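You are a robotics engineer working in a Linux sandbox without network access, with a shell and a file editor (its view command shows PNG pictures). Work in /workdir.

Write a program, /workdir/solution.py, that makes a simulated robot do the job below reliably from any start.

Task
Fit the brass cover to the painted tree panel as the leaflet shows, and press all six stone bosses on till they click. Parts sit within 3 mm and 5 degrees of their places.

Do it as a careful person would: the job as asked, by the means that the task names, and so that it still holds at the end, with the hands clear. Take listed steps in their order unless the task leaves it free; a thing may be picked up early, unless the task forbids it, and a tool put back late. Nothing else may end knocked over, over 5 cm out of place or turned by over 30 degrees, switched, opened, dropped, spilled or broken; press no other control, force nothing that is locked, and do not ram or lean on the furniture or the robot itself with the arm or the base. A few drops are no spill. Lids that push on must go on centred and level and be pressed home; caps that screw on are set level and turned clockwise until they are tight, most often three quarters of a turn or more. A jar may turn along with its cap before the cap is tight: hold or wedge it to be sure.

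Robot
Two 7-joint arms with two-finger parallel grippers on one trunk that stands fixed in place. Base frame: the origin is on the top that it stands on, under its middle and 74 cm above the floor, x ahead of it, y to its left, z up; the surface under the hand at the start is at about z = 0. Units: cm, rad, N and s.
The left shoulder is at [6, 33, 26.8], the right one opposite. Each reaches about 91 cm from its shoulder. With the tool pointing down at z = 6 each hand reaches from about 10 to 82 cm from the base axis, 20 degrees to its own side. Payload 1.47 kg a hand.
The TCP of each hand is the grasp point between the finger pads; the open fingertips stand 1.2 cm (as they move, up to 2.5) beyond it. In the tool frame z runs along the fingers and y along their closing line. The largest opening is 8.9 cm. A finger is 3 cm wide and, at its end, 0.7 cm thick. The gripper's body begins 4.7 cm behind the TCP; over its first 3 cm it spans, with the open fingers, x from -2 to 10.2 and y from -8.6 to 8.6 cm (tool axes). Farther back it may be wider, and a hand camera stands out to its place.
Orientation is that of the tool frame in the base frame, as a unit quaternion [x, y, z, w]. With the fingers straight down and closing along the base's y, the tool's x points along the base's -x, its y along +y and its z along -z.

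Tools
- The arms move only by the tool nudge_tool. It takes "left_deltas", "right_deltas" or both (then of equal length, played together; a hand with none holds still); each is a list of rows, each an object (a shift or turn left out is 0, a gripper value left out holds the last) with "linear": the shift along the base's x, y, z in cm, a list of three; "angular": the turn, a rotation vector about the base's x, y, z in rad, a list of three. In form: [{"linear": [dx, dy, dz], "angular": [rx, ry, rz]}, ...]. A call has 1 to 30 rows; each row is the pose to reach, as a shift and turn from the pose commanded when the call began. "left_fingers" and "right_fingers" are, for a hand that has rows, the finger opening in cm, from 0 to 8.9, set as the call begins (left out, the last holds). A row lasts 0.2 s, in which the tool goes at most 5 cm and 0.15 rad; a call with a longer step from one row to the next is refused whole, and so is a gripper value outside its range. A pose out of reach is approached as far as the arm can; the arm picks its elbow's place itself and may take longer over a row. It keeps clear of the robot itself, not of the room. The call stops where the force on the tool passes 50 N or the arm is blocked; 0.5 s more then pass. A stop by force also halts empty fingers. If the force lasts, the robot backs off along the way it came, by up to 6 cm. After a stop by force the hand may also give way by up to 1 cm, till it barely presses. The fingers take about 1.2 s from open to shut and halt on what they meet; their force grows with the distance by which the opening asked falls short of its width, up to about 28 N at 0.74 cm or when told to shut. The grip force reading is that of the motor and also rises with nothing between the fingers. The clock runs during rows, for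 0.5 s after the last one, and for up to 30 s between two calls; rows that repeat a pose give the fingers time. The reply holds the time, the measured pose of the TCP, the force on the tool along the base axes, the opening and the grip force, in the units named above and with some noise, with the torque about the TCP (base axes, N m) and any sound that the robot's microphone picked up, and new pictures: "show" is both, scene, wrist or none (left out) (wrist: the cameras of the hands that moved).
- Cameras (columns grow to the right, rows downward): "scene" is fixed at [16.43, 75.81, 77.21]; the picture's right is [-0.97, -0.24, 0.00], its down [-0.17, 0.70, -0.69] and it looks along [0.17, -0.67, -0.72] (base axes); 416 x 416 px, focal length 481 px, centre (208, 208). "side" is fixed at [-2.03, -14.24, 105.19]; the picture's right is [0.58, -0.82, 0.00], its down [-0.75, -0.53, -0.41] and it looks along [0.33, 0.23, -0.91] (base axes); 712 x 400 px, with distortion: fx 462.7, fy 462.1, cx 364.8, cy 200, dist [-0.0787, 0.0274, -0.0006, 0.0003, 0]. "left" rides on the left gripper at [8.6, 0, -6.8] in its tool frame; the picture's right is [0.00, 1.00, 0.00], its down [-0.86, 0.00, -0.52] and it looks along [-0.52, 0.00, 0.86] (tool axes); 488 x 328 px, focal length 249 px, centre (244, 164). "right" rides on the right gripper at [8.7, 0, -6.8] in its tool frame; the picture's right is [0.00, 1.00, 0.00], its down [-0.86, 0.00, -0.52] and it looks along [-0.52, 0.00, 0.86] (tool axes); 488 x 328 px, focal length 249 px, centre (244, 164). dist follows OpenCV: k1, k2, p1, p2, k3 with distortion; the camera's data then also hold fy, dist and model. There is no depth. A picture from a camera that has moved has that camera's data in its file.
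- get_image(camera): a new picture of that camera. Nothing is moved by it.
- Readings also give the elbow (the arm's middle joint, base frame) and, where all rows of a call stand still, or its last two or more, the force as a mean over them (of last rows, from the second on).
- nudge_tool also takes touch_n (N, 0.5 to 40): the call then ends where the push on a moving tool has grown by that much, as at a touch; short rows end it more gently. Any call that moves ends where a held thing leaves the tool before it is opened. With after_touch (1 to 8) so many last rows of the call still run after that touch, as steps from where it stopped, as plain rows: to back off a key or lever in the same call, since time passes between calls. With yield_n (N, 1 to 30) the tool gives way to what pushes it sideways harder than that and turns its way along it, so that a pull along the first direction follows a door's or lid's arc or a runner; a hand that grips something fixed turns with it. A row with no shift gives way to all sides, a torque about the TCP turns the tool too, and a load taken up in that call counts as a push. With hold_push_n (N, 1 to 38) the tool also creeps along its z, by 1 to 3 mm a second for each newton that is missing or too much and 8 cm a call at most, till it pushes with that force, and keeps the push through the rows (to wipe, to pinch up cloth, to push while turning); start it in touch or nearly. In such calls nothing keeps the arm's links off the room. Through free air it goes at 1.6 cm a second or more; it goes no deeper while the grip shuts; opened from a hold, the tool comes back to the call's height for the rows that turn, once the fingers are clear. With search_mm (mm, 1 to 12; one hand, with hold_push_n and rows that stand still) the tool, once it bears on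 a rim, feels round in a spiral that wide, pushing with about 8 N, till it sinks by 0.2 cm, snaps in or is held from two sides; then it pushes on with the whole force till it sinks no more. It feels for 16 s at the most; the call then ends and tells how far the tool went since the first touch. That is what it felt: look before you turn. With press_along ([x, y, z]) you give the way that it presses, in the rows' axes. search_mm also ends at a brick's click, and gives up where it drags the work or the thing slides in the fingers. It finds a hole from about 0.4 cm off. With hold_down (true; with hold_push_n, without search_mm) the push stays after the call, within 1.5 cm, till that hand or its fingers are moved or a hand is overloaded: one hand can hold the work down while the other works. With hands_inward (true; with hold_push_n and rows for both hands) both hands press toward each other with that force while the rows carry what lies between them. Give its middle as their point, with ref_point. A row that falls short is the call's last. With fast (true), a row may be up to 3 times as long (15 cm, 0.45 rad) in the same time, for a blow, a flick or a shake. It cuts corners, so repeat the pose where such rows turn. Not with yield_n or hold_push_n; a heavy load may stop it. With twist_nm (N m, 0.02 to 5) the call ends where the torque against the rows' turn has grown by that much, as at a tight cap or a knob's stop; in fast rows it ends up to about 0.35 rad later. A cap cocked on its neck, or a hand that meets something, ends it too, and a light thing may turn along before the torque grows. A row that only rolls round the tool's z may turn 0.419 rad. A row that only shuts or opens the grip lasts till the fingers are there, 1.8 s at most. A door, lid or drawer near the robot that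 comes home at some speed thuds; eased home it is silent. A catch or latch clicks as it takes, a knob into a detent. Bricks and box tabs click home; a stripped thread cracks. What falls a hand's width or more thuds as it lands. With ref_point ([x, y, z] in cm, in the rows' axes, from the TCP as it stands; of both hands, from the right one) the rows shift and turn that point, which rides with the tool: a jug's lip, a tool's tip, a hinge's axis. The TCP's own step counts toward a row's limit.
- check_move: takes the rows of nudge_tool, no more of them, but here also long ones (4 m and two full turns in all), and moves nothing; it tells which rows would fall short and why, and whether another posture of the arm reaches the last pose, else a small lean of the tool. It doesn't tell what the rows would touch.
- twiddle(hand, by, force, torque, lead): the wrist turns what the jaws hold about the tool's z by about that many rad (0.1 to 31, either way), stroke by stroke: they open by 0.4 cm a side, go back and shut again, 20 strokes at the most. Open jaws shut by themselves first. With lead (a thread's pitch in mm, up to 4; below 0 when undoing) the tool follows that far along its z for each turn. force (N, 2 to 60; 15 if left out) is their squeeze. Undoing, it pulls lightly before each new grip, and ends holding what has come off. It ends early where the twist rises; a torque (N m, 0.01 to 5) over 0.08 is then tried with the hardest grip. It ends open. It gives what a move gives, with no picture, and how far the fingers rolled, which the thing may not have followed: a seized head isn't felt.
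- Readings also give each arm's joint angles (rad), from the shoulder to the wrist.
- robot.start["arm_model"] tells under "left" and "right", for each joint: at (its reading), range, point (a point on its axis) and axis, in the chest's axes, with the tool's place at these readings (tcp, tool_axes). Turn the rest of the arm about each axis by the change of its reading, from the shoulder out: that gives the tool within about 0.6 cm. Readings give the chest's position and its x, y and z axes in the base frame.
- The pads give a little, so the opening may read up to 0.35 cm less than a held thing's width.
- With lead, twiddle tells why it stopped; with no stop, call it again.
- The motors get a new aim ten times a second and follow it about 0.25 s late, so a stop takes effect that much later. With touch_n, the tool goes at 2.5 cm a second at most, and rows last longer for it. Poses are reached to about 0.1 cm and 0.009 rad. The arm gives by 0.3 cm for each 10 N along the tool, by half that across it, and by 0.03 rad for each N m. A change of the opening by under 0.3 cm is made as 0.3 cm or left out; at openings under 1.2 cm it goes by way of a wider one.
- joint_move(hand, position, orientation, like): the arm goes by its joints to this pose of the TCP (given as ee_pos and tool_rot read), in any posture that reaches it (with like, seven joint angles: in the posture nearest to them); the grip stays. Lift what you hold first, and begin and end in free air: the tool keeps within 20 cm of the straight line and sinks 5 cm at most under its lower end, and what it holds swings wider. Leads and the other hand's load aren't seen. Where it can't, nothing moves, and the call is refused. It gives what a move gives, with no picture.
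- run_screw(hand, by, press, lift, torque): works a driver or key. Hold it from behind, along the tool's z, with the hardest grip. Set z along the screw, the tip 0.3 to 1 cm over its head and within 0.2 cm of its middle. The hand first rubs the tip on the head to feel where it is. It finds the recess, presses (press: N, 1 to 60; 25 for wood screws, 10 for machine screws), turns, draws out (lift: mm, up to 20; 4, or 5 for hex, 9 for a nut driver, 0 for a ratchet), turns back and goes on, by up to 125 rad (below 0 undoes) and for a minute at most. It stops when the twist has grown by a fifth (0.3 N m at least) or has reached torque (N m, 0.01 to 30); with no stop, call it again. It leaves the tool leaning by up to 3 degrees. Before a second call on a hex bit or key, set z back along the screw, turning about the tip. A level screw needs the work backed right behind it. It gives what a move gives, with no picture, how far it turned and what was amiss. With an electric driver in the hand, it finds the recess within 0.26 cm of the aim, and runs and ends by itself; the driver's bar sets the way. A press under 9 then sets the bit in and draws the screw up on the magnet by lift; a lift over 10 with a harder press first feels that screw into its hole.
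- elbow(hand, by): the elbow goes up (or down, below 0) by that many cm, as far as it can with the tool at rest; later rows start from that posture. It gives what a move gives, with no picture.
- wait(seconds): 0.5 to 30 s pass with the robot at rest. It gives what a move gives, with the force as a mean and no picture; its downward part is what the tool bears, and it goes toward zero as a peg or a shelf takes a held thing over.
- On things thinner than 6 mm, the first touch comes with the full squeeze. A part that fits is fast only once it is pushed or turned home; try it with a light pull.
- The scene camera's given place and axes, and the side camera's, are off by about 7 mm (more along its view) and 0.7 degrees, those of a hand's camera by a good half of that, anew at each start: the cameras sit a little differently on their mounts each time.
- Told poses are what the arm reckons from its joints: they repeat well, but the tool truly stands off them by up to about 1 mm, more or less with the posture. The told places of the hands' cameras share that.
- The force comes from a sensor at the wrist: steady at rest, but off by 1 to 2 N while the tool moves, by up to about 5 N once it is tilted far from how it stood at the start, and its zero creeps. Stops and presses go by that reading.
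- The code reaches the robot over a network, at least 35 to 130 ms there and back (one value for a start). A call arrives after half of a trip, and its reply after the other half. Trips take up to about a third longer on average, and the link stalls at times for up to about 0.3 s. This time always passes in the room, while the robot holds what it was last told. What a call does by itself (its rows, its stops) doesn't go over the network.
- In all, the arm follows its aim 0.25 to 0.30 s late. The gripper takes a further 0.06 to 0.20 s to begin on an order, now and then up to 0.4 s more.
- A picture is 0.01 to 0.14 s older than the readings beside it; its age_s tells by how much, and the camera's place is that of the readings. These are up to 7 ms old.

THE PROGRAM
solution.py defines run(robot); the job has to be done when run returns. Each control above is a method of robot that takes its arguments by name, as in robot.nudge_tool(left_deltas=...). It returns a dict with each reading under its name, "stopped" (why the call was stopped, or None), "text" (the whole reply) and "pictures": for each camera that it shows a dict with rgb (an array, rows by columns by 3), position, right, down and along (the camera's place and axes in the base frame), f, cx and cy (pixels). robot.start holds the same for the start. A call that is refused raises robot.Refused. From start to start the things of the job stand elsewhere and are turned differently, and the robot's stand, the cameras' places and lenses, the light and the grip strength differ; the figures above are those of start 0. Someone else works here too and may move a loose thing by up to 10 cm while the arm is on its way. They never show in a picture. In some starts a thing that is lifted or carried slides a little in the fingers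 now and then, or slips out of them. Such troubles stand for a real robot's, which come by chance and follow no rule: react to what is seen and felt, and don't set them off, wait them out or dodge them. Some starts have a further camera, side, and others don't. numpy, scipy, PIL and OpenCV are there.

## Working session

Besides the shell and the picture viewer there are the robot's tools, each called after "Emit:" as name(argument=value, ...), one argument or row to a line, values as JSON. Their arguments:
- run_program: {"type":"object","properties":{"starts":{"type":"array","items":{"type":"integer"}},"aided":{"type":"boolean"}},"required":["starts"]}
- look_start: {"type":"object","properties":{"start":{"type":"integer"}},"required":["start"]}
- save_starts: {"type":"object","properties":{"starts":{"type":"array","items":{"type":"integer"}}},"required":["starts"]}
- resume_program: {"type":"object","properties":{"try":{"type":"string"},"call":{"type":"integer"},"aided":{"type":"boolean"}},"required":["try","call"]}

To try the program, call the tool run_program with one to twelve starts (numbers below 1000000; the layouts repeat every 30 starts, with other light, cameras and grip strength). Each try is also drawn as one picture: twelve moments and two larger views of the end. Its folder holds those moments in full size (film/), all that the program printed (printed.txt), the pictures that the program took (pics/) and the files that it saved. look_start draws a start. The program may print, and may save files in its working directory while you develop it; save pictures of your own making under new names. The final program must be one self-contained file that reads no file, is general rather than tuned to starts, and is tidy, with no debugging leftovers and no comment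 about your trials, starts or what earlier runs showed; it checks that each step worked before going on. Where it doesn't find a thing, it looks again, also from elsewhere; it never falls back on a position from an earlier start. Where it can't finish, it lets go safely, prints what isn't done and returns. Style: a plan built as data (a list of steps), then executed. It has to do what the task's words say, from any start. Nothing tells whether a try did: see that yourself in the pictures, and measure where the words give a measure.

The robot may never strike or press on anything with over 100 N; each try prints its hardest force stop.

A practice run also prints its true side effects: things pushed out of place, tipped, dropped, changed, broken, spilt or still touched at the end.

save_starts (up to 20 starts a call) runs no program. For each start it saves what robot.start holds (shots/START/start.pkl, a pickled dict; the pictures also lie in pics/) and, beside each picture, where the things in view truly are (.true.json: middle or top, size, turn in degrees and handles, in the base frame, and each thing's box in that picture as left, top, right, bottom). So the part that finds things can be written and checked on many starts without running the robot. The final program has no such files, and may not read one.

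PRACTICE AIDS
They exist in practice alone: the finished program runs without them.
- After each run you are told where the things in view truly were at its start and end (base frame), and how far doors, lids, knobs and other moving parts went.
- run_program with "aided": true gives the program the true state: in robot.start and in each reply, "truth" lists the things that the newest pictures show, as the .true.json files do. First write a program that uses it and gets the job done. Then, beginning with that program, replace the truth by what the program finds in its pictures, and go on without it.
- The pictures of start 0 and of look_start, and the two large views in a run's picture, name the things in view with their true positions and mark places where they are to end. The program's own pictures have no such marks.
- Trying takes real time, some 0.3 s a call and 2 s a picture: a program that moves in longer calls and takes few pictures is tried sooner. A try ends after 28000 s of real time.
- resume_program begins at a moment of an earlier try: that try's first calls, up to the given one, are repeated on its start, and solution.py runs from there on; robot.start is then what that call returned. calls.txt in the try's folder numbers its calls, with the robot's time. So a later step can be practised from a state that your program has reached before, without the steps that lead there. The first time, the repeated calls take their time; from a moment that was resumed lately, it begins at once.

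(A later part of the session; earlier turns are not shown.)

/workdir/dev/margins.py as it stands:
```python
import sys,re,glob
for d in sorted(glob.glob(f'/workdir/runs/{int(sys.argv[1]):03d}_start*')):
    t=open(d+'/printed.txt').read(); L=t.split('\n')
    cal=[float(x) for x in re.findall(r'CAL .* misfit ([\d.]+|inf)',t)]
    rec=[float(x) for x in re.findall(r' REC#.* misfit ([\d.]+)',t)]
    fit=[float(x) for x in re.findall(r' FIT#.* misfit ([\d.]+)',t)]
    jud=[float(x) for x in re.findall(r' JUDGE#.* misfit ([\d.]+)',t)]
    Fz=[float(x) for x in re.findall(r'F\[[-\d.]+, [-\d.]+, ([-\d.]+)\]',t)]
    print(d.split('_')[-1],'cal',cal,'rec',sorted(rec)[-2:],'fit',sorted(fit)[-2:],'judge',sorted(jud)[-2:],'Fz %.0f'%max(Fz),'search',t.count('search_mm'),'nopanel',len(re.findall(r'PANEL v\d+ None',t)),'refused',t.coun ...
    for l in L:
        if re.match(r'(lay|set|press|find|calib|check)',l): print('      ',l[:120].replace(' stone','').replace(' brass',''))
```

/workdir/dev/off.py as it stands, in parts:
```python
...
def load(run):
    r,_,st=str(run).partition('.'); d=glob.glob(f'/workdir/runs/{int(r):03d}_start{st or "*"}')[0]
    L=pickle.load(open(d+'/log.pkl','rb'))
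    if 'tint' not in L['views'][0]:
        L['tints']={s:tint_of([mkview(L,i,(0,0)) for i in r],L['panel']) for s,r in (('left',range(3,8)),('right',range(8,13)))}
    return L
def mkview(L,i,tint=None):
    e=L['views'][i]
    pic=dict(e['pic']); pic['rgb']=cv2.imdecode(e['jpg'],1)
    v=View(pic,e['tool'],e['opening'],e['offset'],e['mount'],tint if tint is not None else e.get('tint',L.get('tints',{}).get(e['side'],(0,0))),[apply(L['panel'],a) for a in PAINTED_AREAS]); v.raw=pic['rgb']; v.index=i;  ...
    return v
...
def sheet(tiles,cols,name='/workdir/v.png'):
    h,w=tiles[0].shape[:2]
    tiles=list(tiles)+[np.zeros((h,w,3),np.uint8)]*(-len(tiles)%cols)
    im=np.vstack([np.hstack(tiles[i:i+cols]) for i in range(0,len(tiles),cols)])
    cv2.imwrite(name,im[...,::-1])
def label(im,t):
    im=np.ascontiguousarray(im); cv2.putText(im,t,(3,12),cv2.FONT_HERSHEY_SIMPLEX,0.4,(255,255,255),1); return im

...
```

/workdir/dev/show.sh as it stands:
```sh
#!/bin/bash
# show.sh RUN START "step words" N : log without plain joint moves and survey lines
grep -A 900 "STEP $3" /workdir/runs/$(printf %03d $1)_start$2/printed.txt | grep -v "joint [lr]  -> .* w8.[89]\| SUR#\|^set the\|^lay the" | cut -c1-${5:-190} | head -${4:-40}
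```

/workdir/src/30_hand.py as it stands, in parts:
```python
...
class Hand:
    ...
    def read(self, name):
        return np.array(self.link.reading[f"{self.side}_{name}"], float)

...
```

```bash
cd /workdir && wc -l src/*.py && python3 dev/margins.py 26 | head -80
```

```text
  242 src/00_geometry.py
  340 src/10_vision.py
  329 src/20_room.py
  232 src/30_hand.py
  223 src/40_grasp.py
  398 src/50_work.py
   48 src/60_plan.py
 1812 total
start57 cal [0.167, 0.158] rec [0.083, 0.09] fit [0.552, 1.0] judge [0.166, 0.511] Fz 25 search 4 nopanel 3 refused 0 picks 17 | ['The cover is fitted.']
       lay the right long strip: the long strip is not in its place
start600 cal [0.194, 0.207] rec [0.061, 0.064] fit [0.101, 0.178] judge [0.102, 0.144] Fz 31 search 3 nopanel 4 refused 0 picks 19 | ['The cover is fitted.']
       set the top right red boss: the red boss slipped out of the fingers
start602 cal [0.142, 0.106] rec [0.095, 0.116] fit [0.165, 0.963] judge [0.112, 0.114] Fz 24 search 2 nopanel 3 refused 0 picks 16 | ['The cover is fitted.']
       lay the left long strip: the long strip is no longer where it was
       lay the left long strip: the long strip slipped out of the fingers
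       set the top left red boss: the red boss slipped out of the fingers
start603 cal [0.15, 0.226] rec [0.07, 0.074] fit [0.056, 0.072] judge [0.106, 0.121] Fz 34 search 1 nopanel 3 refused 0 picks 14 | ['The cover is fitted.']
       set the right green boss: the fingers did not close on the green boss
start604 cal [0.112, 0.22] rec [0.068, 0.069] fit [0.084, 1.0] judge [0.105, 0.111] Fz 32 search 1 nopanel 3 refused 0 picks 15 | ['The cover is fitted.']
start605 cal [0.156, 0.15] rec [0.055, 0.055] fit [0.095, 0.125] judge [0.125, 0.17] Fz 25 search 2 nopanel 4 refused 0 picks 14 | ['The cover is fitted.']
start606 cal [0.163, 0.171] rec [0.102, 0.102] fit [0.154, 1.0] judge [0.11, 0.119] Fz 31 search 0 nopanel 3 refused 0 picks 13 | ['The cover is fitted.']
start607 cal [0.137, 0.161] rec [0.052, 0.068] fit [0.104, 1.0] judge [0.088, 0.1] Fz 24 search 1 nopanel 3 refused 0 picks 15 | ['The cover is fitted.']
```

```bash
cd /workdir && dev/show.sh 26 57 "lay the right" 60
```

```text
STEP lay the right long strip t45
 REC#11 long brass strip v30 [37.89  7.02  1.8 ] yaw -0.0 tilt 0.0 misfit 0.010 gain 1.17 TRUE None 
PICK left long brass strip tool [39.69  7.02  4.03] yaw -0.0 tilt 180.0 held [-1.8   0.    2.23] yaw -0.0 tilt 180.0 open 4.2 cost 0.4
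   .74 t127 nudge l {'left_fingers': 4.2} -> [33.29, -1.39, 19.04] F[0.1, 0.0, -0.1] w4.18 
   .75 t129 joint l  -> [39.77, 7.04, 10.24] F[0.2, -0.1, 0.1] w4.18 
 FIT#12 long brass strip [32] [37.99  7.01  1.8 ] yaw 0.1 tilt 0.0 moved [ 0.1  -0.01  0.  ] [0.  0.  0.1] misfit 0.005 gain 0.97
   .77 t130 nudge l  -> [39.68, 6.98, 6.47] F[-0.1, 0.4, -0.1] w4.18 
   .78 t132 nudge l {'touch_n': 6} -> [39.79, 7.04, 4.11] F[0.1, -0.1, 0.2] w4.18 
   .79 t134 nudge l {'left_fingers': 0.0} -> [39.81, 7.02, 4.13] F[0.2, -0.2, 0.4] w2.41 
   .80 t135 nudge l  -> [39.83, 7.03, 6.61] F[0.1, 0.2, -0.6] w2.41 
   .81 t136 nudge l  -> [39.82, 7.02, 10.86] F[0.0, 0.0, -0.8] w2.41 
 FIT#13 long brass strip [33] [36.18  6.99  8.38] yaw 0.3 tilt 1.2 moved [-1.81 -0.04 -0.17] [0.  0.9 0.3] misfit 0.552 gain -0.13
 HOLD long brass strip v33 () changed [0. 0. 0.] tilt 0.4 ERR(tool) None 
   .83 t139 joint l  -> [38.99, -5.06, 11.42] F[-0.1, 0.3, -0.8] w2.41 
   .84 t141 joint l  -> [34.11, -16.92, 10.92] F[0.0, -0.2, -0.9] w2.41 
 HOVER long brass strip v34 ERR(tool) None 
 PANEL v34 [35.89 -9.99  0.  ] yaw 0.1 tilt 0.0
   .86 t142 nudge l  -> [34.09, -16.91, 9.64] F[0.0, 0.0, -0.3] w2.41 
   .87 t143 nudge l  -> [34.04, -16.83, 8.93] F[0.0, 0.2, -0.7] w2.41 
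   .88 t148 nudge l {'touch_n': 7} -> [34.1, -16.93, 6.95] F[0.2, 0.1, 0.9] w2.41 stopped in row 22 (left hand): the force on the tool changed by as muc
   .89 t166 nudge l {'search_mm': 4, 'hold_push_n': 10} -> [33.89, -17.04, 6.9] F[-2.4, -0.1, 8.6] w2.41 the left tool went since the first touch: [-0.23, -0.04, -0.07]
   .90 t167 nudge l {'touch_n': 7} -> [33.89, -17.01, 6.91] F[-0.4, 0.8, 0.8] w2.41 stopped in row 5 (left hand): the force on the tool changed by as much
 DEPTH True [-0.19 -0.12  0.38]
   .91 t168 nudge l {'left_fingers': 3.2} -> [33.89, -17.02, 6.89] F[0.1, 0.3, 0.3] w3.24 
   .92 t170 nudge l  -> [33.93, -16.96, 9.36] F[-0.3, 0.4, -0.1] w3.24 
   .93 t171 nudge l  -> [33.91, -17.02, 13.33] F[0.0, 0.3, 0.2] w3.24 
 PANEL v35 [ 35.89 -10.02   0.  ] yaw 0.2 tilt 0.0
 JUDGE#14 long brass strip [35] misfit 0.511 gain -0.08
SETBACK the long brass strip is not in its place
   .95 t173 nudge l {'left_fingers': 8.9} -> [33.91, -17.01, 13.39] F[0.1, 0.2, 0.4] w8.89 
 FREE ('[39.86  5.13  4.16] yaw 20.0 tilt 170.0', '[39.5   5.    1.97] yaw -160.0 tilt 1.0') 2.2
PICK right long brass strip tool [ 42.67 -16.81   8.09] yaw -0.5 tilt 171.1 held [-0.   -0.    2.23] yaw 180.0 tilt 169.0 open 4.2 cost 0.1
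   .143 t277 nudge r {'right_fingers': 4.2} -> [52.24, -17.51, 23.09] F[-0.8, -0.2, 0.1] w4.21 
   .144 t279 joint r  -> [42.68, -16.28, 13.05] F[-0.9, 0.0, 0.0] w4.21 
 FIT#27 long brass strip [58] [ 42.61 -17.14   5.89] yaw -179.2 tilt 14.1 moved [ 0.05 -0.01  0.01] [ 0.1 -0.1 -0.4] misfit 0.010 gain 0.66
   .146 t281 nudge r  -> [42.66, -16.82, 10.69] F[-0.5, 0.0, 0.4] w4.21 
   .147 t283 nudge r {'touch_n': 6} -> [42.65, -16.75, 8.05] F[-0.4, 0.1, 0.3] w4.21 
   .148 t284 nudge r {'right_fingers': 0.0} -> [42.64, -16.74, 8.07] F[-0.9, 0.3, 1.4] w2.52 
   .149 t286 nudge r  -> [42.57, -16.71, 10.55] F[-0.5, 0.3, -0.7] w2.52 
   .150 t287 nudge r  -> [42.71, -16.28, 12.85] F[-0.4, 0.0, -1.0] w2.52 
 FIT#28 long brass strip [59] [ 42.56 -16.73  10.61] yaw -179.6 tilt 13.4 moved [ 0.13  0.06 -0.04] [-0.3 -0.4 -0.3] misfit 0.052 gain 0.65
 HOLD long brass strip v59 () changed [-0.12  0.06  0.07] tilt 13.4 ERR(tool) None 
 FREE ('[39.96  5.23  4.12] yaw 20.0 tilt 170.0', '[39.5  5.   1.9] yaw -160.3 tilt 0.6') 2.1
   .152 t289 joint r  -> [39.92, 5.31, 10.03] F[-0.3, -0.1, -0.8] w2.52 
   .153 t290 nudge r  -> [40.02, 5.22, 6.72] F[-0.6, 0.2, -0.6] w2.52 
   .154 t293 nudge r {'touch_n': 3} -> [40.04, 5.31, 4.07] F[-0.5, 0.2, -0.4] w2.52 
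   .155 t295 nudge r {'right_fingers': 3.2} -> [40.04, 5.3, 4.07] F[-0.4, 0.2, 0.4] w3.20 
   .156 t296 nudge r  -> [40.44, 5.36, 6.62] F[-0.6, -0.2, 0.1] w3.20 
   .157 t298 nudge r  -> [40.41, 5.39, 11.57] F[-0.3, -0.1, 0.2] w3.20 
   .158 t300 joint r  -> [48.34, -18.81, 31.52] F[-0.8, -0.1, -0.1] w3.20 
   .159 t302 joint r  -> [35.45, -39.09, 46.01] F[-0.8, 0.2, -0.1] w3.20 
   .160 t304 joint r  -> [38.48, -45.99, 42.04] F[-0.3, 0.0, 0.3] w3.20 
 REC#29 long brass strip v60 [39.72  5.16  1.8 ] yaw -160.4 tilt 0.0 misfit 0.013 gain 1.18 TRUE None 
PICK left long brass strip tool [41.41  5.77  4.03] yaw 19.6 tilt 180.0 held [-1.8   0.    2.23] yaw 180.0 tilt 180.0 open 4.2 cost 0.4
   .165 t311 nudge l {'left_fingers': 4.2} -> [38.13, -4.31, 19.01] F[0.1, 0.5, 0.3] w4.25 
   .166 t313 joint l  -> [41.47, 5.81, 10.19] F[0.0, 0.1, 0.4] w4.25 
 FIT#30 long brass strip [62] [39.75  5.19  1.8 ] yaw -160.4 tilt 0.0 moved [-0.04 -0.01  0.  ] [0. 0. 0.] misfit 0.007 gain 0.97
   .168 t314 nudge l  -> [41.41, 5.72, 6.56] F[0.5, 0.1, 0.3] w4.25 
   .169 t316 nudge l {'touch_n': 6} -> [41.41, 5.84, 4.0] F[0.2, 0.1, 0.3] w4.25 
   .170 t318 nudge l {'left_fingers': 0.0} -> [41.41, 5.86, 4.0] F[0.3, 0.5, 1.0] w2.41 
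```

```bash
cd /workdir && cat dev/off.py && ls runs 2>/dev/null | tail; ls; cat dev/show.sh
```

```text
"""offline helpers: exec(open('dev/off.py').read())"""
import glob, pickle, sys, json, time
src=''.join(open(f).read() for f in sorted(glob.glob('/workdir/src/*.py')))
open('/tmp/clean_src.py','w').write(src)
exec(compile(src,'/tmp/clean_src.py','exec'))
np.set_printoptions(suppress=True, linewidth=200, precision=2)
KINDS_BY={k.name:k for k in (LONG_STRIP,SHORT_STRIP,ARCH,RED_BOSS,GREEN_BOSS)}
def load(run):
    r,_,st=str(run).partition('.'); d=glob.glob(f'/workdir/runs/{int(r):03d}_start{st or "*"}')[0]
    L=pickle.load(open(d+'/log.pkl','rb'))
    if 'tint' not in L['views'][0]:
        L['tints']={s:tint_of([mkview(L,i,(0,0)) for i in r],L['panel']) for s,r in (('left',range(3,8)),('right',range(8,13)))}
    return L
def mkview(L,i,tint=None):
    e=L['views'][i]
    pic=dict(e['pic']); pic['rgb']=cv2.imdecode(e['jpg'],1)
    v=View(pic,e['tool'],e['opening'],e['offset'],e['mount'],tint if tint is not None else e.get('tint',L.get('tints',{}).get(e['side'],(0,0))),[apply(L['panel'],a) for a in PAINTED_AREAS]); v.raw=pic['rgb']; v.index=i; v.side=e['side']
    return v
def desc(T): return '%s yaw %.1f tilt %.1f' % (np.round(T[:3, 3], 2), np.degrees(np.arctan2(T[1, 0], T[0, 0])), tilt_of(T))
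def crop(v,parts,size=300,img=None,margin=1.0,outline=True):
    pts=np.vstack([v.project(apply(p.pose,p.kind.vertices)) for p in parts])
    sc=v.lens[0,0]/distance(v.camera,parts[0].pose)
    c=(pts.min(0)+pts.max(0))/2; h=(pts.max(0)-pts.min(0)).max()/2+margin*sc
    k=size/(2*h)
    M=np.array([[k,0,size/2-k*c[0]],[0,k,size/2-k*c[1]]])
    im=v.raw if img is None else np.dstack([np.clip(img*255,0,255)]*3).astype(np.uint8) if img.ndim==2 else img
    out=cv2.warpAffine(im,M,(size,size),flags=cv2.INTER_CUBIC)
    if outline:
      for p,col in zip(parts,[(0,255,255),(255,0,255),(255,255,255)]*3):
        m=np.zeros((size,size),np.uint8)
        for s in p.solids(): fill(m,v.project(s)@M[:,:2].T+M[:,2])
        cs,_=cv2.findContours(m,cv2.RETR_LIST,cv2.CHAIN_APPROX_NONE); cv2.drawContours(out,cs,-1,col,1)
        if p.kind.stone is not None:
            m=np.zeros((size,size),np.uint8); fill(m,v.project(apply(p.pose,p.kind.stone))@M[:,:2].T+M[:,2])
            cs,_=cv2.findContours(m,cv2.RETR_LIST,cv2.CHAIN_APPROX_NONE); cv2.drawContours(out,cs,-1,col,1)
    return out
def sheet(tiles,cols,name='/workdir/v.png'):
    h,w=tiles[0].shape[:2]
    tiles=list(tiles)+[np.zeros((h,w,3),np.uint8)]*(-len(tiles)%cols)
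    im=np.vstack([np.hstack(tiles[i:i+cols]) for i in range(0,len(tiles),cols)])
    cv2.imwrite(name,im[...,::-1])
def label(im,t):
    im=np.ascontiguousarray(im); cv2.putText(im,t,(3,12),cv2.FONT_HERSHEY_SIMPLEX,0.4,(255,255,255),1); return im

def room_at(L,i):
    room=Room(L['panel'],L['leaflet']); e=L['views'][i]; room.panel=e['panel']; room.places=[(KINDS_BY[k],p) for k,p in e['places']]; room.update(); return room
024_start8
025_start1
026_start57
026_start600
026_start602
026_start603
026_start604
026_start605
026_start606
026_start607
__pycache__
build.sh
dev
old
pics
runs
shots
solution.py
src
start0
tr.py
v.png
v2.png
#!/bin/bash
# show.sh RUN START "step words" N : log without plain joint moves and survey lines
grep -A 900 "STEP $3" /workdir/runs/$(printf %03d $1)_start$2/printed.txt | grep -v "joint [lr]  -> .* w8.[89]\| SUR#\|^set the\|^lay the" | cut -c1-${5:-190} | head -${4:-40}
```

```bash
cd /workdir && cat src/50_work.py src/60_plan.py
```

```text
# ---------------------------------------------------------------- looking

SURVEYS = [(34, 7), (28, 12), (38, 20)]
STANCES = [((0, 15, -15, 30), 1, 1), ((0, 20, 35, 45), 1.25, 0.55), ((20, 40, 55), 1.6, 0.3)]


def sight(orientation, target, height, side=0.0, ahead=0.44):
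    """The tool pose whose camera has a target in the clear part of its picture."""
    return placed(orientation, target) @ shift(ahead * height - 8.6, -side * height, 6.8 - height)


class Observer:
    """Finds the panel and the parts, and keeps the map of the room up to date."""

    def __init__(self, link):
        self.link = link
        self.left, self.right = self.hands = [Hand(link, side) for side in ("left", "right")]
        self.left.other, self.right.other = self.right, self.left
        self.room = self.painting = None
        self.loose_counts = {LONG_STRIP: 2, SHORT_STRIP: 2, ARCH: 1, RED_BOSS: 4, GREEN_BOSS: 2}
        self.sighted = []

    def set_room(self, panel, leaflet):
        self.room = self.left.room = self.right.room = Room(panel, leaflet)

    def find_panel(self):
        """Find the panel roughly, from high up. Till it is measured, the leaflet is taken to touch the board."""
        self.right.park()
        for x, y in ((32, 0), (32, 18), (36, -14), (42, 6), (26, 8)):
            panel = spot_panel(self.left.view_from(sight(turn(Z, 180) @ turn(Y, 31) @ DOWN, (x, y, 0), 38, ahead=0.6)))
            if panel is not None:
                return self.set_room(panel, panel @ shift(BOARD_HALF[0]))
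        raise Setback("the panel is not in sight")

    def calibrate(self, side):
        """Calibrate a hand's camera on the panel. The left hand's view of the panel sets the shared frame."""
        hand, sense = (self.left, 1) if side == "left" else (self.right, -1)
        hand.other.park()
        views, target = [], self.room.panel[:3, 3] + PANEL_TOP * Z
        for yaw, height, aside in ((90, 19, 0), (130, 28, -0.35), (180, 20, 0), (230, 28, 0.35), (270, 19, 0)):
            tools = np.array([sight(turn(Z, sense * yaw + change) @ DOWN, target, height, sense * aside, 0.52)
                              for change in (0, 20, -20)])
            views.append(hand.view_from(tools[np.argmin(hand.rate(tools, WIDE_OPEN) + (0, 2, 2))]))
        mount, panel, misfit = calibrate(views, self.room.panel, 1.0 if hand is self.left else 1e-4)
        if misfit > 0.6:
            hand.mishaps.append(hand.tool)
            raise Setback("the panel's edges do not fit the pictures")
        hand.mount, hand.tint = mount, hand.tint + tint_of(views, panel)
        if hand is self.left:
            self.set_room(panel, self.room.leaflet)
            self.painting = Painting(views, panel, [self.room.clutter(view) for view in views])
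        else:
            hand.offset = self.room.panel @ inverse(panel)

    def find_leaflet(self):
        views, edge = [], self.room.panel @ shift(BOARD_HALF[0])
        for y in (-10, 10, 0, -20):
            views += self.look_round(apply(edge, [(-2, y, 0)])[0], 34, [(0, 0.44)], (0, 30, -30), self.right)
            leaflet = spot_leaflet(views, edge, ((-2, 12), (-20, 20)), 0.5) if len(views) > 1 else None
            leaflet = None if leaflet is None else spot_leaflet(views, leaflet, ((-1, 1), (-1, 1)), 0.2)
            if leaflet is not None:
                return self.set_room(self.room.panel, leaflet)
        raise Setback("the leaflet is not in sight")

    def look_round(self, target, height, angles, yaws=range(0, 360, 30), favourite=None):
        """Views of a point at some angles (aside, ahead), by the hand and from the side that are the easiest.

        Where there is no room for them, the hand leans further, stands off and keeps the angles narrower.
        """
        for pitches, zoom, spread in STANCES:
            tools = np.array([[sight(turn(Z, yaw) @ turn(Y, pitch) @ DOWN, target, zoom * height, spread * aside, ahead)
                               for aside, ahead in angles] for pitch in pitches for yaw in yaws])
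            options, poses = [], tools.reshape(-1, 4, 4)
            for hand in self.hands:
                ratings = hand.rate(shift(z=-1) @ poses, WIDE_OPEN) + hand.detours(poses)
                ratings += 4 * (hand is not favourite if favourite else not hand.is_nearer_to(target))
                costs = ratings.reshape(len(tools), -1).mean(1) + np.repeat(np.abs(pitches) / 12, len(yaws))
                options.append((costs.min(), hand, tools[costs.argmin()]))
            cost, hand, tools = min(options, key=first)
            if np.isfinite(cost):
                hand.other.park()
                if hand.opening < WIDE_OPEN - 1:
                    hand.set_fingers(WIDE_OPEN)
                return [hand.view_from(tool) for tool in tools]
        return []

    def survey(self, height, margin):
        """See every place within a margin of the board thrice, map the loose things and list the parts among them."""
        room, views = self.room, []
        lacking = 3 * grown(room.on_board, margin) * room.on_table * (room.heights[-1] < 7)
        for hand in sorted(self.hands, key=lambda hand: -distance(hand.tool, hand.parking)):
            for _ in range(9):
                need = cv2.GaussianBlur(lacking * hand.is_nearer_to(GRID), (0, 0), 5 / CELL)
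                if need.max() < 0.3:
                    break
                target = GRID[np.unravel_index(need.argmax(), GRID_SHAPE)]
                looks = self.look_round(target, height, [(0, 0.44)], favourite=hand)
                seen = [on_grid(view, ~room.clutter(view), 2.0) > 0.99 for view in looks]
                seen.append(np.linalg.norm(GRID - target, axis=-1) < 6)
                lacking = np.maximum(lacking - np.any(seen, 0), 0)
                views += looks
        room.forget([room.slab])
        room.carve(views)
        wanted = {kind for kind, count in self.loose_counts.items() if count}
        self.sighted = [self.recognise(rough, views) for rough in room.find_loose(wanted)]

    def kinds_like(self, part):
        return [kind for kind in KINDS if kind.form == part.kind.form and self.loose_counts[kind]]

    def recognise(self, rough, views):
        return self.room.recognise(self.kinds_like(rough), levelled(rough.pose), views)

    def inspect(self, sighted):
        """Look closely at a sighted part and map what stands round it. Gives the part, or None, and the views."""
        position, heading = sighted.pose[:3, 3], heading_of(sighted.pose)
        if sighted.kind.form == "strip":
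            views = []
            for turns in [(0, 20, -20, 45, -45), (90, 70, 110)][:1 + self.room.is_at_panel(sighted, 1.5)]:
                yaws = [heading + end + aside for end in (0, 180) for aside in turns]
                views += self.look_round(position, 24, [(0.38, 0.47), (-0.38, 0.47)], yaws)
        else:
            steep = (0, 0.4 if sighted.kind is ARCH else 0.15)
            views = self.look_round(position, 18, [(0.38, 0.5), (-0.38, 0.5), steep])
        self.sighted.remove(sighted)
        if views:
            self.room.carve(views)
            part = self.recognise(sighted, views)
            if part.misfit < 0.2 and part.gain > 0.3 * part.kind.area * len(views):
                self.sighted.append(part)
                return part, views
        return None, views

    def loose_parts(self, kind):
        """Closely seen parts of a kind with their views, the handiest first, surveying anew from other places."""
        def order(part):
            return not self.room.is_at_panel(part), part.kind is not kind, not is_level(part)

        for survey in [None] + SURVEYS:
            if survey:
                self.survey(*survey)
            for sighted in sorted((part for part in self.sighted if part.kind.form == kind.form), key=order):
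                part, views = self.inspect(sighted)
                if part is None and survey is None:
                    break
                if part and part.kind is kind:
                    yield part, views

    def follow_panel(self, hand, view):
        held = [apply(hand.tool, solid) for solid in hand.held.solids()] if hand.held else []
        panel = self.painting.follow(view, self.room.panel, self.room.clutter(view) | view.cover(held, 5))
        if panel is not None:
            self.room.panel = panel

    def measure_hold(self, hand, view):
        """See how a part sits in the fingers."""
        kind, tool = hand.held.kind, hand.tool
        evidence = Evidence([view], [self.room.clutter(view) | view.cover(solids_of(self.sighted), 4)])
        spread = (0.5, 0.5, 0.03, 0.003, 0.003, 0.05 * (kind.form != "boss"))
        part = evidence.fit(kind, tool @ hand.held.pose, spread)
        if part.misfit < 0.2:
            hand.held = Part(kind, inverse(tool) @ part.pose)

    def shows_in_place(self, views, kind, place):
        part = Part(kind, self.room.panel @ place)
        ignored = [view.behind_fingers() | (self.room.clutter(view) & ~view.cover(part.solids())) for view in views]
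        return Evidence(views, ignored).judge(kind, part.pose).misfit < 0.35


# ---------------------------------------------------------------- handling

PRESS_FORCES = (12, 25, 34, 41, 46, 49, 55, 62)


class Worker(Observer):
    """Carries out the steps of the plan."""

    def take(self, grasp, near, tool):
        """Feel the way from a near pose to that of a grasp, and close the fingers on the part."""
        hand, kind = grasp.hand, grasp.part.kind
        hand.width = grasp.width
        with hand.trying(tool):
            hand.slide(near, pace=1.0)
            if not hand.slide(tool, pace=0.4, touch_n=6):
                raise Setback(f"the fingers met something on the way to the {kind.name}")
            hand.set_fingers(0)
            if not -0.5 < hand.opening - grasp.width < 0.3:
                raise Setback(f"the fingers did not close on the {kind.name}")
        slack = (inverse(hand.tool) @ tool)[:3, 3] * (1, 0, 1)
        hand.held = Part(kind, shift(*slack) @ grasp.held.pose)

    def pick(self, grasp):
        """Take a part, lift it and see how it sits in the fingers."""
        hand, part = grasp.hand, grasp.part
        hand.other.park()
        if abs(hand.opening - grasp.opening) > 0.3:
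            hand.set_fingers(grasp.opening)
        hand.travel(hovering(grasp.tool, max(5.0, CARRY_HEIGHT - part.pose[2, 3])))
        seen = self.room.evidence([hand.view()], part).slid(part.kind, part.pose)
        if seen.misfit > 0.3 or distance(seen.pose, part.pose) > 0.8:
            raise Setback(f"the {part.kind.name} is no longer where it was")
        tool = seen.pose @ inverse(part.pose) @ grasp.tool
        self.take(grasp, shift(z=2.5) @ tool, tool)
        self.sighted.remove(part)
        hand.rise(2.5)
        hand.slide(hovering(tool, CARRY_HEIGHT - apply(part.pose, part.kind.vertices)[:, 2].min()), pace=1.2)
        self.measure_hold(hand, hand.view())

    def hand_over(self, giver):
        """Pass an upturned part to the other hand, which takes it by its top."""
        grasp, taker = meeting(giver, giver.held, giver.width)[0], giver.other
        if grasp is None:
            raise Setback(f"the {giver.held.kind.name} cannot be turned over")
        taker.park()
        taker.set_fingers(grasp.opening)
        giver.travel(grasp.part.pose @ inverse(giver.held.pose))
        taker.travel(grasp.tool @ shift(z=-STAND_OFF))
        try:
            self.take(grasp, grasp.tool @ shift(z=-2.5), grasp.tool)
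        finally:
            leaver = giver if taker.held else taker
            leaver.let_go()
            leaver.slide(leaver.tool @ shift(z=2 - STAND_OFF), pace=1.2)
            leaver.park()
        return taker

    def drag(self, part):
        """Draw a hemmed-in part into the open under the shut fingertips."""
        cost, hand, tool, move = way_to_drag(part, self.hands)
        if np.isfinite(cost):
            hand.other.park()
            hand.set_fingers(0)
            hand.travel(hovering(tool, 6))
            hand.mishaps.append(tool)
            hand.slide(shift(z=3) @ tool, pace=1.0)
            if not hand.slide(shift(z=-1) @ tool, pace=0.25, touch_n=4):
                hand.slide(shift(*move) @ hand.tool, pace=0.25, hold_push_n=10, press_along=[0, 0, -1])
            hand.rise(6)
            raise Setback(f"the {part.kind.name} was hemmed in and had to be drawn out")

    def set_down(self, hand):
        """Put what the hand holds on a free place, as nearly upright as it can."""
        if is_upturned(hand.held):
            hand = self.hand_over(hand)
        name = hand.held.kind.name
        tool, cost = free_place(hand, hand.held, hand.width, hand.tool[:3, 3] * (1, 1, 0))
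        if not np.isfinite(cost):
            raise Setback(f"there is no free place for the {name}")
        hand.travel(shift(z=CARRY_HEIGHT - 2) @ tool)
        with hand.trying(tool):
            hand.slide(shift(z=2.5) @ tool, pace=1.2)
            hand.slide(tool, pace=0.25, touch_n=3)
            if distance(hand.tool, tool) > 1.1:
                raise Setback(f"the place for the {name} is not free")
        self.sighted.insert(0, Part(hand.held.kind, levelled(hand.tool @ hand.held.pose)))
        hand.let_go()
        hand.rise(5)

    def choose_grasp(self, kind, place, picky):
        """A grasp on a loose part of a kind, and whether the part can go straight to its place with it.

        If picky, a part that can only just be grasped so is first moved to a better place.
        """
        for count, (part, views) in enumerate(self.loose_parts(kind), 1):
            self.room.carve(views, without=part)
            fitting = grasp_for_fitting(part, self.hands, self.room.panel @ place)
            turning = None if fitting and (fitting.cost < 5 or not picky) else grasp_for_turning(part, self.hands)
            if turning and (fitting is None or turning.cost + 3 < fitting.cost):
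                return turning, False
            if fitting:
                return fitting, True
            if count >= self.loose_counts[kind] or self.room.is_at_panel(part):
                self.drag(part)
            self.room.carve(views)
        raise Setback(f"no {kind.name} lies where it can be grasped")

    def fetch(self, kind, place):
        """A hand that holds a part of a kind, ready to put it in its place."""
        for moves in range(6):
            grasp, fits = self.choose_grasp(kind, place, picky=moves == 0)
            self.pick(grasp)
            if fits:
                return grasp.hand
            self.set_down(grasp.hand)
        raise Setback(f"the {kind.name} does not come to lie flat")

    def line_up(self, hand, place):
        """Carry a part over its pins. Gives the tool's pose at which it will be seated."""
        tool, cost = seating(hand, hand.held, hand.width, self.room.panel @ place)
        if not np.isfinite(cost):
            raise Setback(f"the {hand.held.kind.name} cannot reach its place as it is held")
        seat = inverse(self.room.panel) @ tool @ hand.held.pose
        hand.travel(shift(z=CARRY_HEIGHT - place[2, 3] + hand.held.kind.underside) @ tool)
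        self.follow_panel(hand, hand.view())
        return self.room.panel @ seat @ inverse(hand.held.pose)

    def lower(self, hand, tool, place):
        """Lower a part onto its pins, feeling for them if it catches. Tells whether it is down."""
        def sink():
            hand.slide(shift(z=-0.5) @ tool, pace=0.12, touch_n=7)
            return hand.tool[2, 3] - tool[2, 3]

        kind = hand.held.kind
        for gap in (1.0, 0.35):
            hand.slide(shift(z=PIN_TOP - place[2, 3] + kind.underside + gap) @ tool, pace=0.5)
        self.link.sounds.clear()
        if sink() < (0.4 if kind.form == "boss" else 0.25):
            return True
        hand.slide(hand.tool, rests=2, search_mm=4, hold_push_n=10)
        tool = placed(hand.tool, [*hand.tool[:2, 3], tool[2, 3]])
        return sink() < 0.56

    def put_on(self, kind, place):
        """Fetch a part, set it on its pins and see that it stays there."""
        hand = self.fetch(kind, place)
        if not self.lower(hand, self.line_up(hand, place), place):
            raise Setback(f"the {kind.name} does not go down on its pins")
        hand.let_go()
        hand.rise(4)
        view = hand.view()
        self.follow_panel(hand, view)
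        if not self.shows_in_place([view], kind, place):
            raise Setback(f"the {kind.name} is not in its place")
        self.room.places.append((kind, place))
        self.loose_counts[kind] -= 1
        self.room.update()

    def has_clicked(self):
        return any(word in sound for sound in self.link.sounds for word in ("snap", "click"))

    def press(self, kind, place):
        """Press a boss with the shut fingertips, straight down and ever harder, till it clicks."""
        if self.has_clicked():
            return
        top = self.room.panel @ place @ shift(z=kind.vertices[:, 2].max() + fingertip(0))
        tools = np.array([top @ turn(Z, yaw) @ DOWN for yaw in range(0, 360, 15)])
        options = [(cost + 3 * (distance(hand.tool, top) > 15), hand, tool) for hand in self.hands
                   for tool, cost in zip(tools, hand.rate(shift(z=1) @ tools, 0) + hand.detours(tools))]
        _, hand, tool = min(options, key=first)
        hand.other.park()
        hand.set_fingers(0)
        hand.travel(shift(z=3) @ tool)
        with hand.trying(tool):
            hand.slide(shift(z=0.6) @ tool, pace=1.0, rests=2)
            unloaded = hand.force
            hand.slide(shift(z=-0.6) @ tool, pace=0.12, touch_n=4)
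            for force in PRESS_FORCES:
                if not self.has_clicked():
                    hand.bear(unloaded + force * Z)
            hand.bear(unloaded)
            hand.rise(5)
            if not self.has_clicked():
                raise Setback(f"the {kind.name} does not click")

    def check_cover(self):
        """Look at the whole panel once more."""
        views = self.look_round(self.room.panel[:3, 3] + PANEL_TOP * Z, 28, [(0.2, 0.44), (-0.2, 0.44)])
        for kind, place in self.room.places:
            if not self.shows_in_place(views, kind, place):
                raise Setback(f"a {kind.name} is out of its place")

    def recover(self):
        """Bring both hands into free air, empty."""
        for hand in self.hands:
            if hand.has_lost_hold:
                hand.held = None
            if hand.tool[2, 3] < 11:
                if not hand.held:
                    hand.set_fingers(min(WIDE_OPEN, hand.opening + LET_GO))
                hand.rise(11.5 - hand.tool[2, 3])
            if hand.held:
                self.set_down(hand)

    def stand_clear(self):
        """Let go of whatever is still held, on the spot if need be, and park both hands."""
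        for _ in range(3):
            with contextlib.suppress(Setback):
                self.recover()
        for hand in self.hands:
            with contextlib.suppress(Setback):
                if hand.held:
                    hand.slide(shift(z=-hand.tool[2, 3]) @ hand.tool, pace=0.5, touch_n=3)
                    hand.let_go()
                    hand.rise(8)
                hand.park()

    def carry_out(self, step):
        """Do one step, with fresh attempts after setbacks. Tells whether it is done."""
        for _ in range(step.attempts):
            try:
                self.recover()
                step.action(self, *step.arguments)
                return True
            except (Setback, ValueError) as setback:
                print(f"{step.name}: {setback}")
                self.sighted = []
        return False


# ---------------------------------------------------------------- the plan

@dataclass
class Step:
    """One step: a method of Worker, its arguments and how often it may be attempted."""
    name: str
    action: Callable
    arguments: tuple = ()
    attempts: int = 3


def build_plan():
    """The preparations, then the leaflet's steps in its order. Places are in the panel's frame."""
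    def plate(name, kind, x, y, yaw=0):
        place = shift(x, y, PANEL_TOP + PLATE / 2) @ turn(Z, yaw)
        return [Step(f"lay the {name}", Worker.put_on, (kind, place), 8)]

    def bosses(names, kind, pins):
        places = [shift(*pin, PANEL_TOP + PLATE + COLLAR / 2) for pin in pins]
        return [Step(f"{verb} the {name} {kind.name}", action, (kind, place), attempts)
                for name, place in zip(names, places)
                for verb, action, attempts in (("set", Worker.put_on, 8), ("press", Worker.press, 3))]

    x, y = CORNER_PINS[0]
    return [
        Step("find the panel", Worker.find_panel),
        Step("calibrate the left camera", Worker.calibrate, ("left",)),
        Step("calibrate the right camera", Worker.calibrate, ("right",)),
        Step("find the leaflet", Worker.find_leaflet),
        *plate("right long strip", LONG_STRIP, 0, -y),
        *plate("left long strip", LONG_STRIP, 0, y),
        *plate("top short strip", SHORT_STRIP, x, 0, 90),
        *plate("bottom short strip", SHORT_STRIP, -x, 0, 90),
        *bosses(("top left", "top right", "bottom left", "bottom right"), RED_BOSS, CORNER_PINS),
        *plate("arch", ARCH, ARCH_PINS[0][0], 0),
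        *bosses(("left", "right"), GREEN_BOSS, ARCH_PINS),
        Step("check the cover", Worker.check_cover),
    ]


def run(robot):
    worker, undone = Worker(Link(robot)), build_plan()
    while undone and worker.carry_out(undone[0]):
        undone.pop(0)
    worker.stand_clear()
    print("Not done: " + "; ".join(step.name for step in undone) if undone else "The cover is fitted.")
```

```bash
cd /workdir && cat > /tmp/a.py <<'E'
exec(open('dev/off.py').read())
L=load('26.57')
tiles=[]
for i in (32,33,34,35):
    v=mkview(L,i); tiles.append(label(v.raw.copy(),str(i)))
sheet(tiles,2)
E
python3 /tmp/a.py; grep -n "" runs/026_start57/printed.txt | sed -n 1,5p; ls runs/026_start57
```

```text
1:STEP find the panel t0
2:   .1 t2 joint r  -> [44.07, -34.29, 35.98] F[-0.3, 0.0, -0.2] w8.89 
3:   .2 t4 joint r  -> [38.51, -46.15, 42.03] F[0.3, 0.3, -0.4] w8.89 
4:   .3 t7 joint l  -> [36.81, 8.2, 31.06] F[0.0, 0.3, 0.6] w8.89 
5:   .4 t10 joint l  -> [28.09, -0.03, 34.1] F[0.1, 0.2, 0.1] w8.89 
calls.txt
film
film.png
log.pkl
pics
printed.txt
solution.py
```

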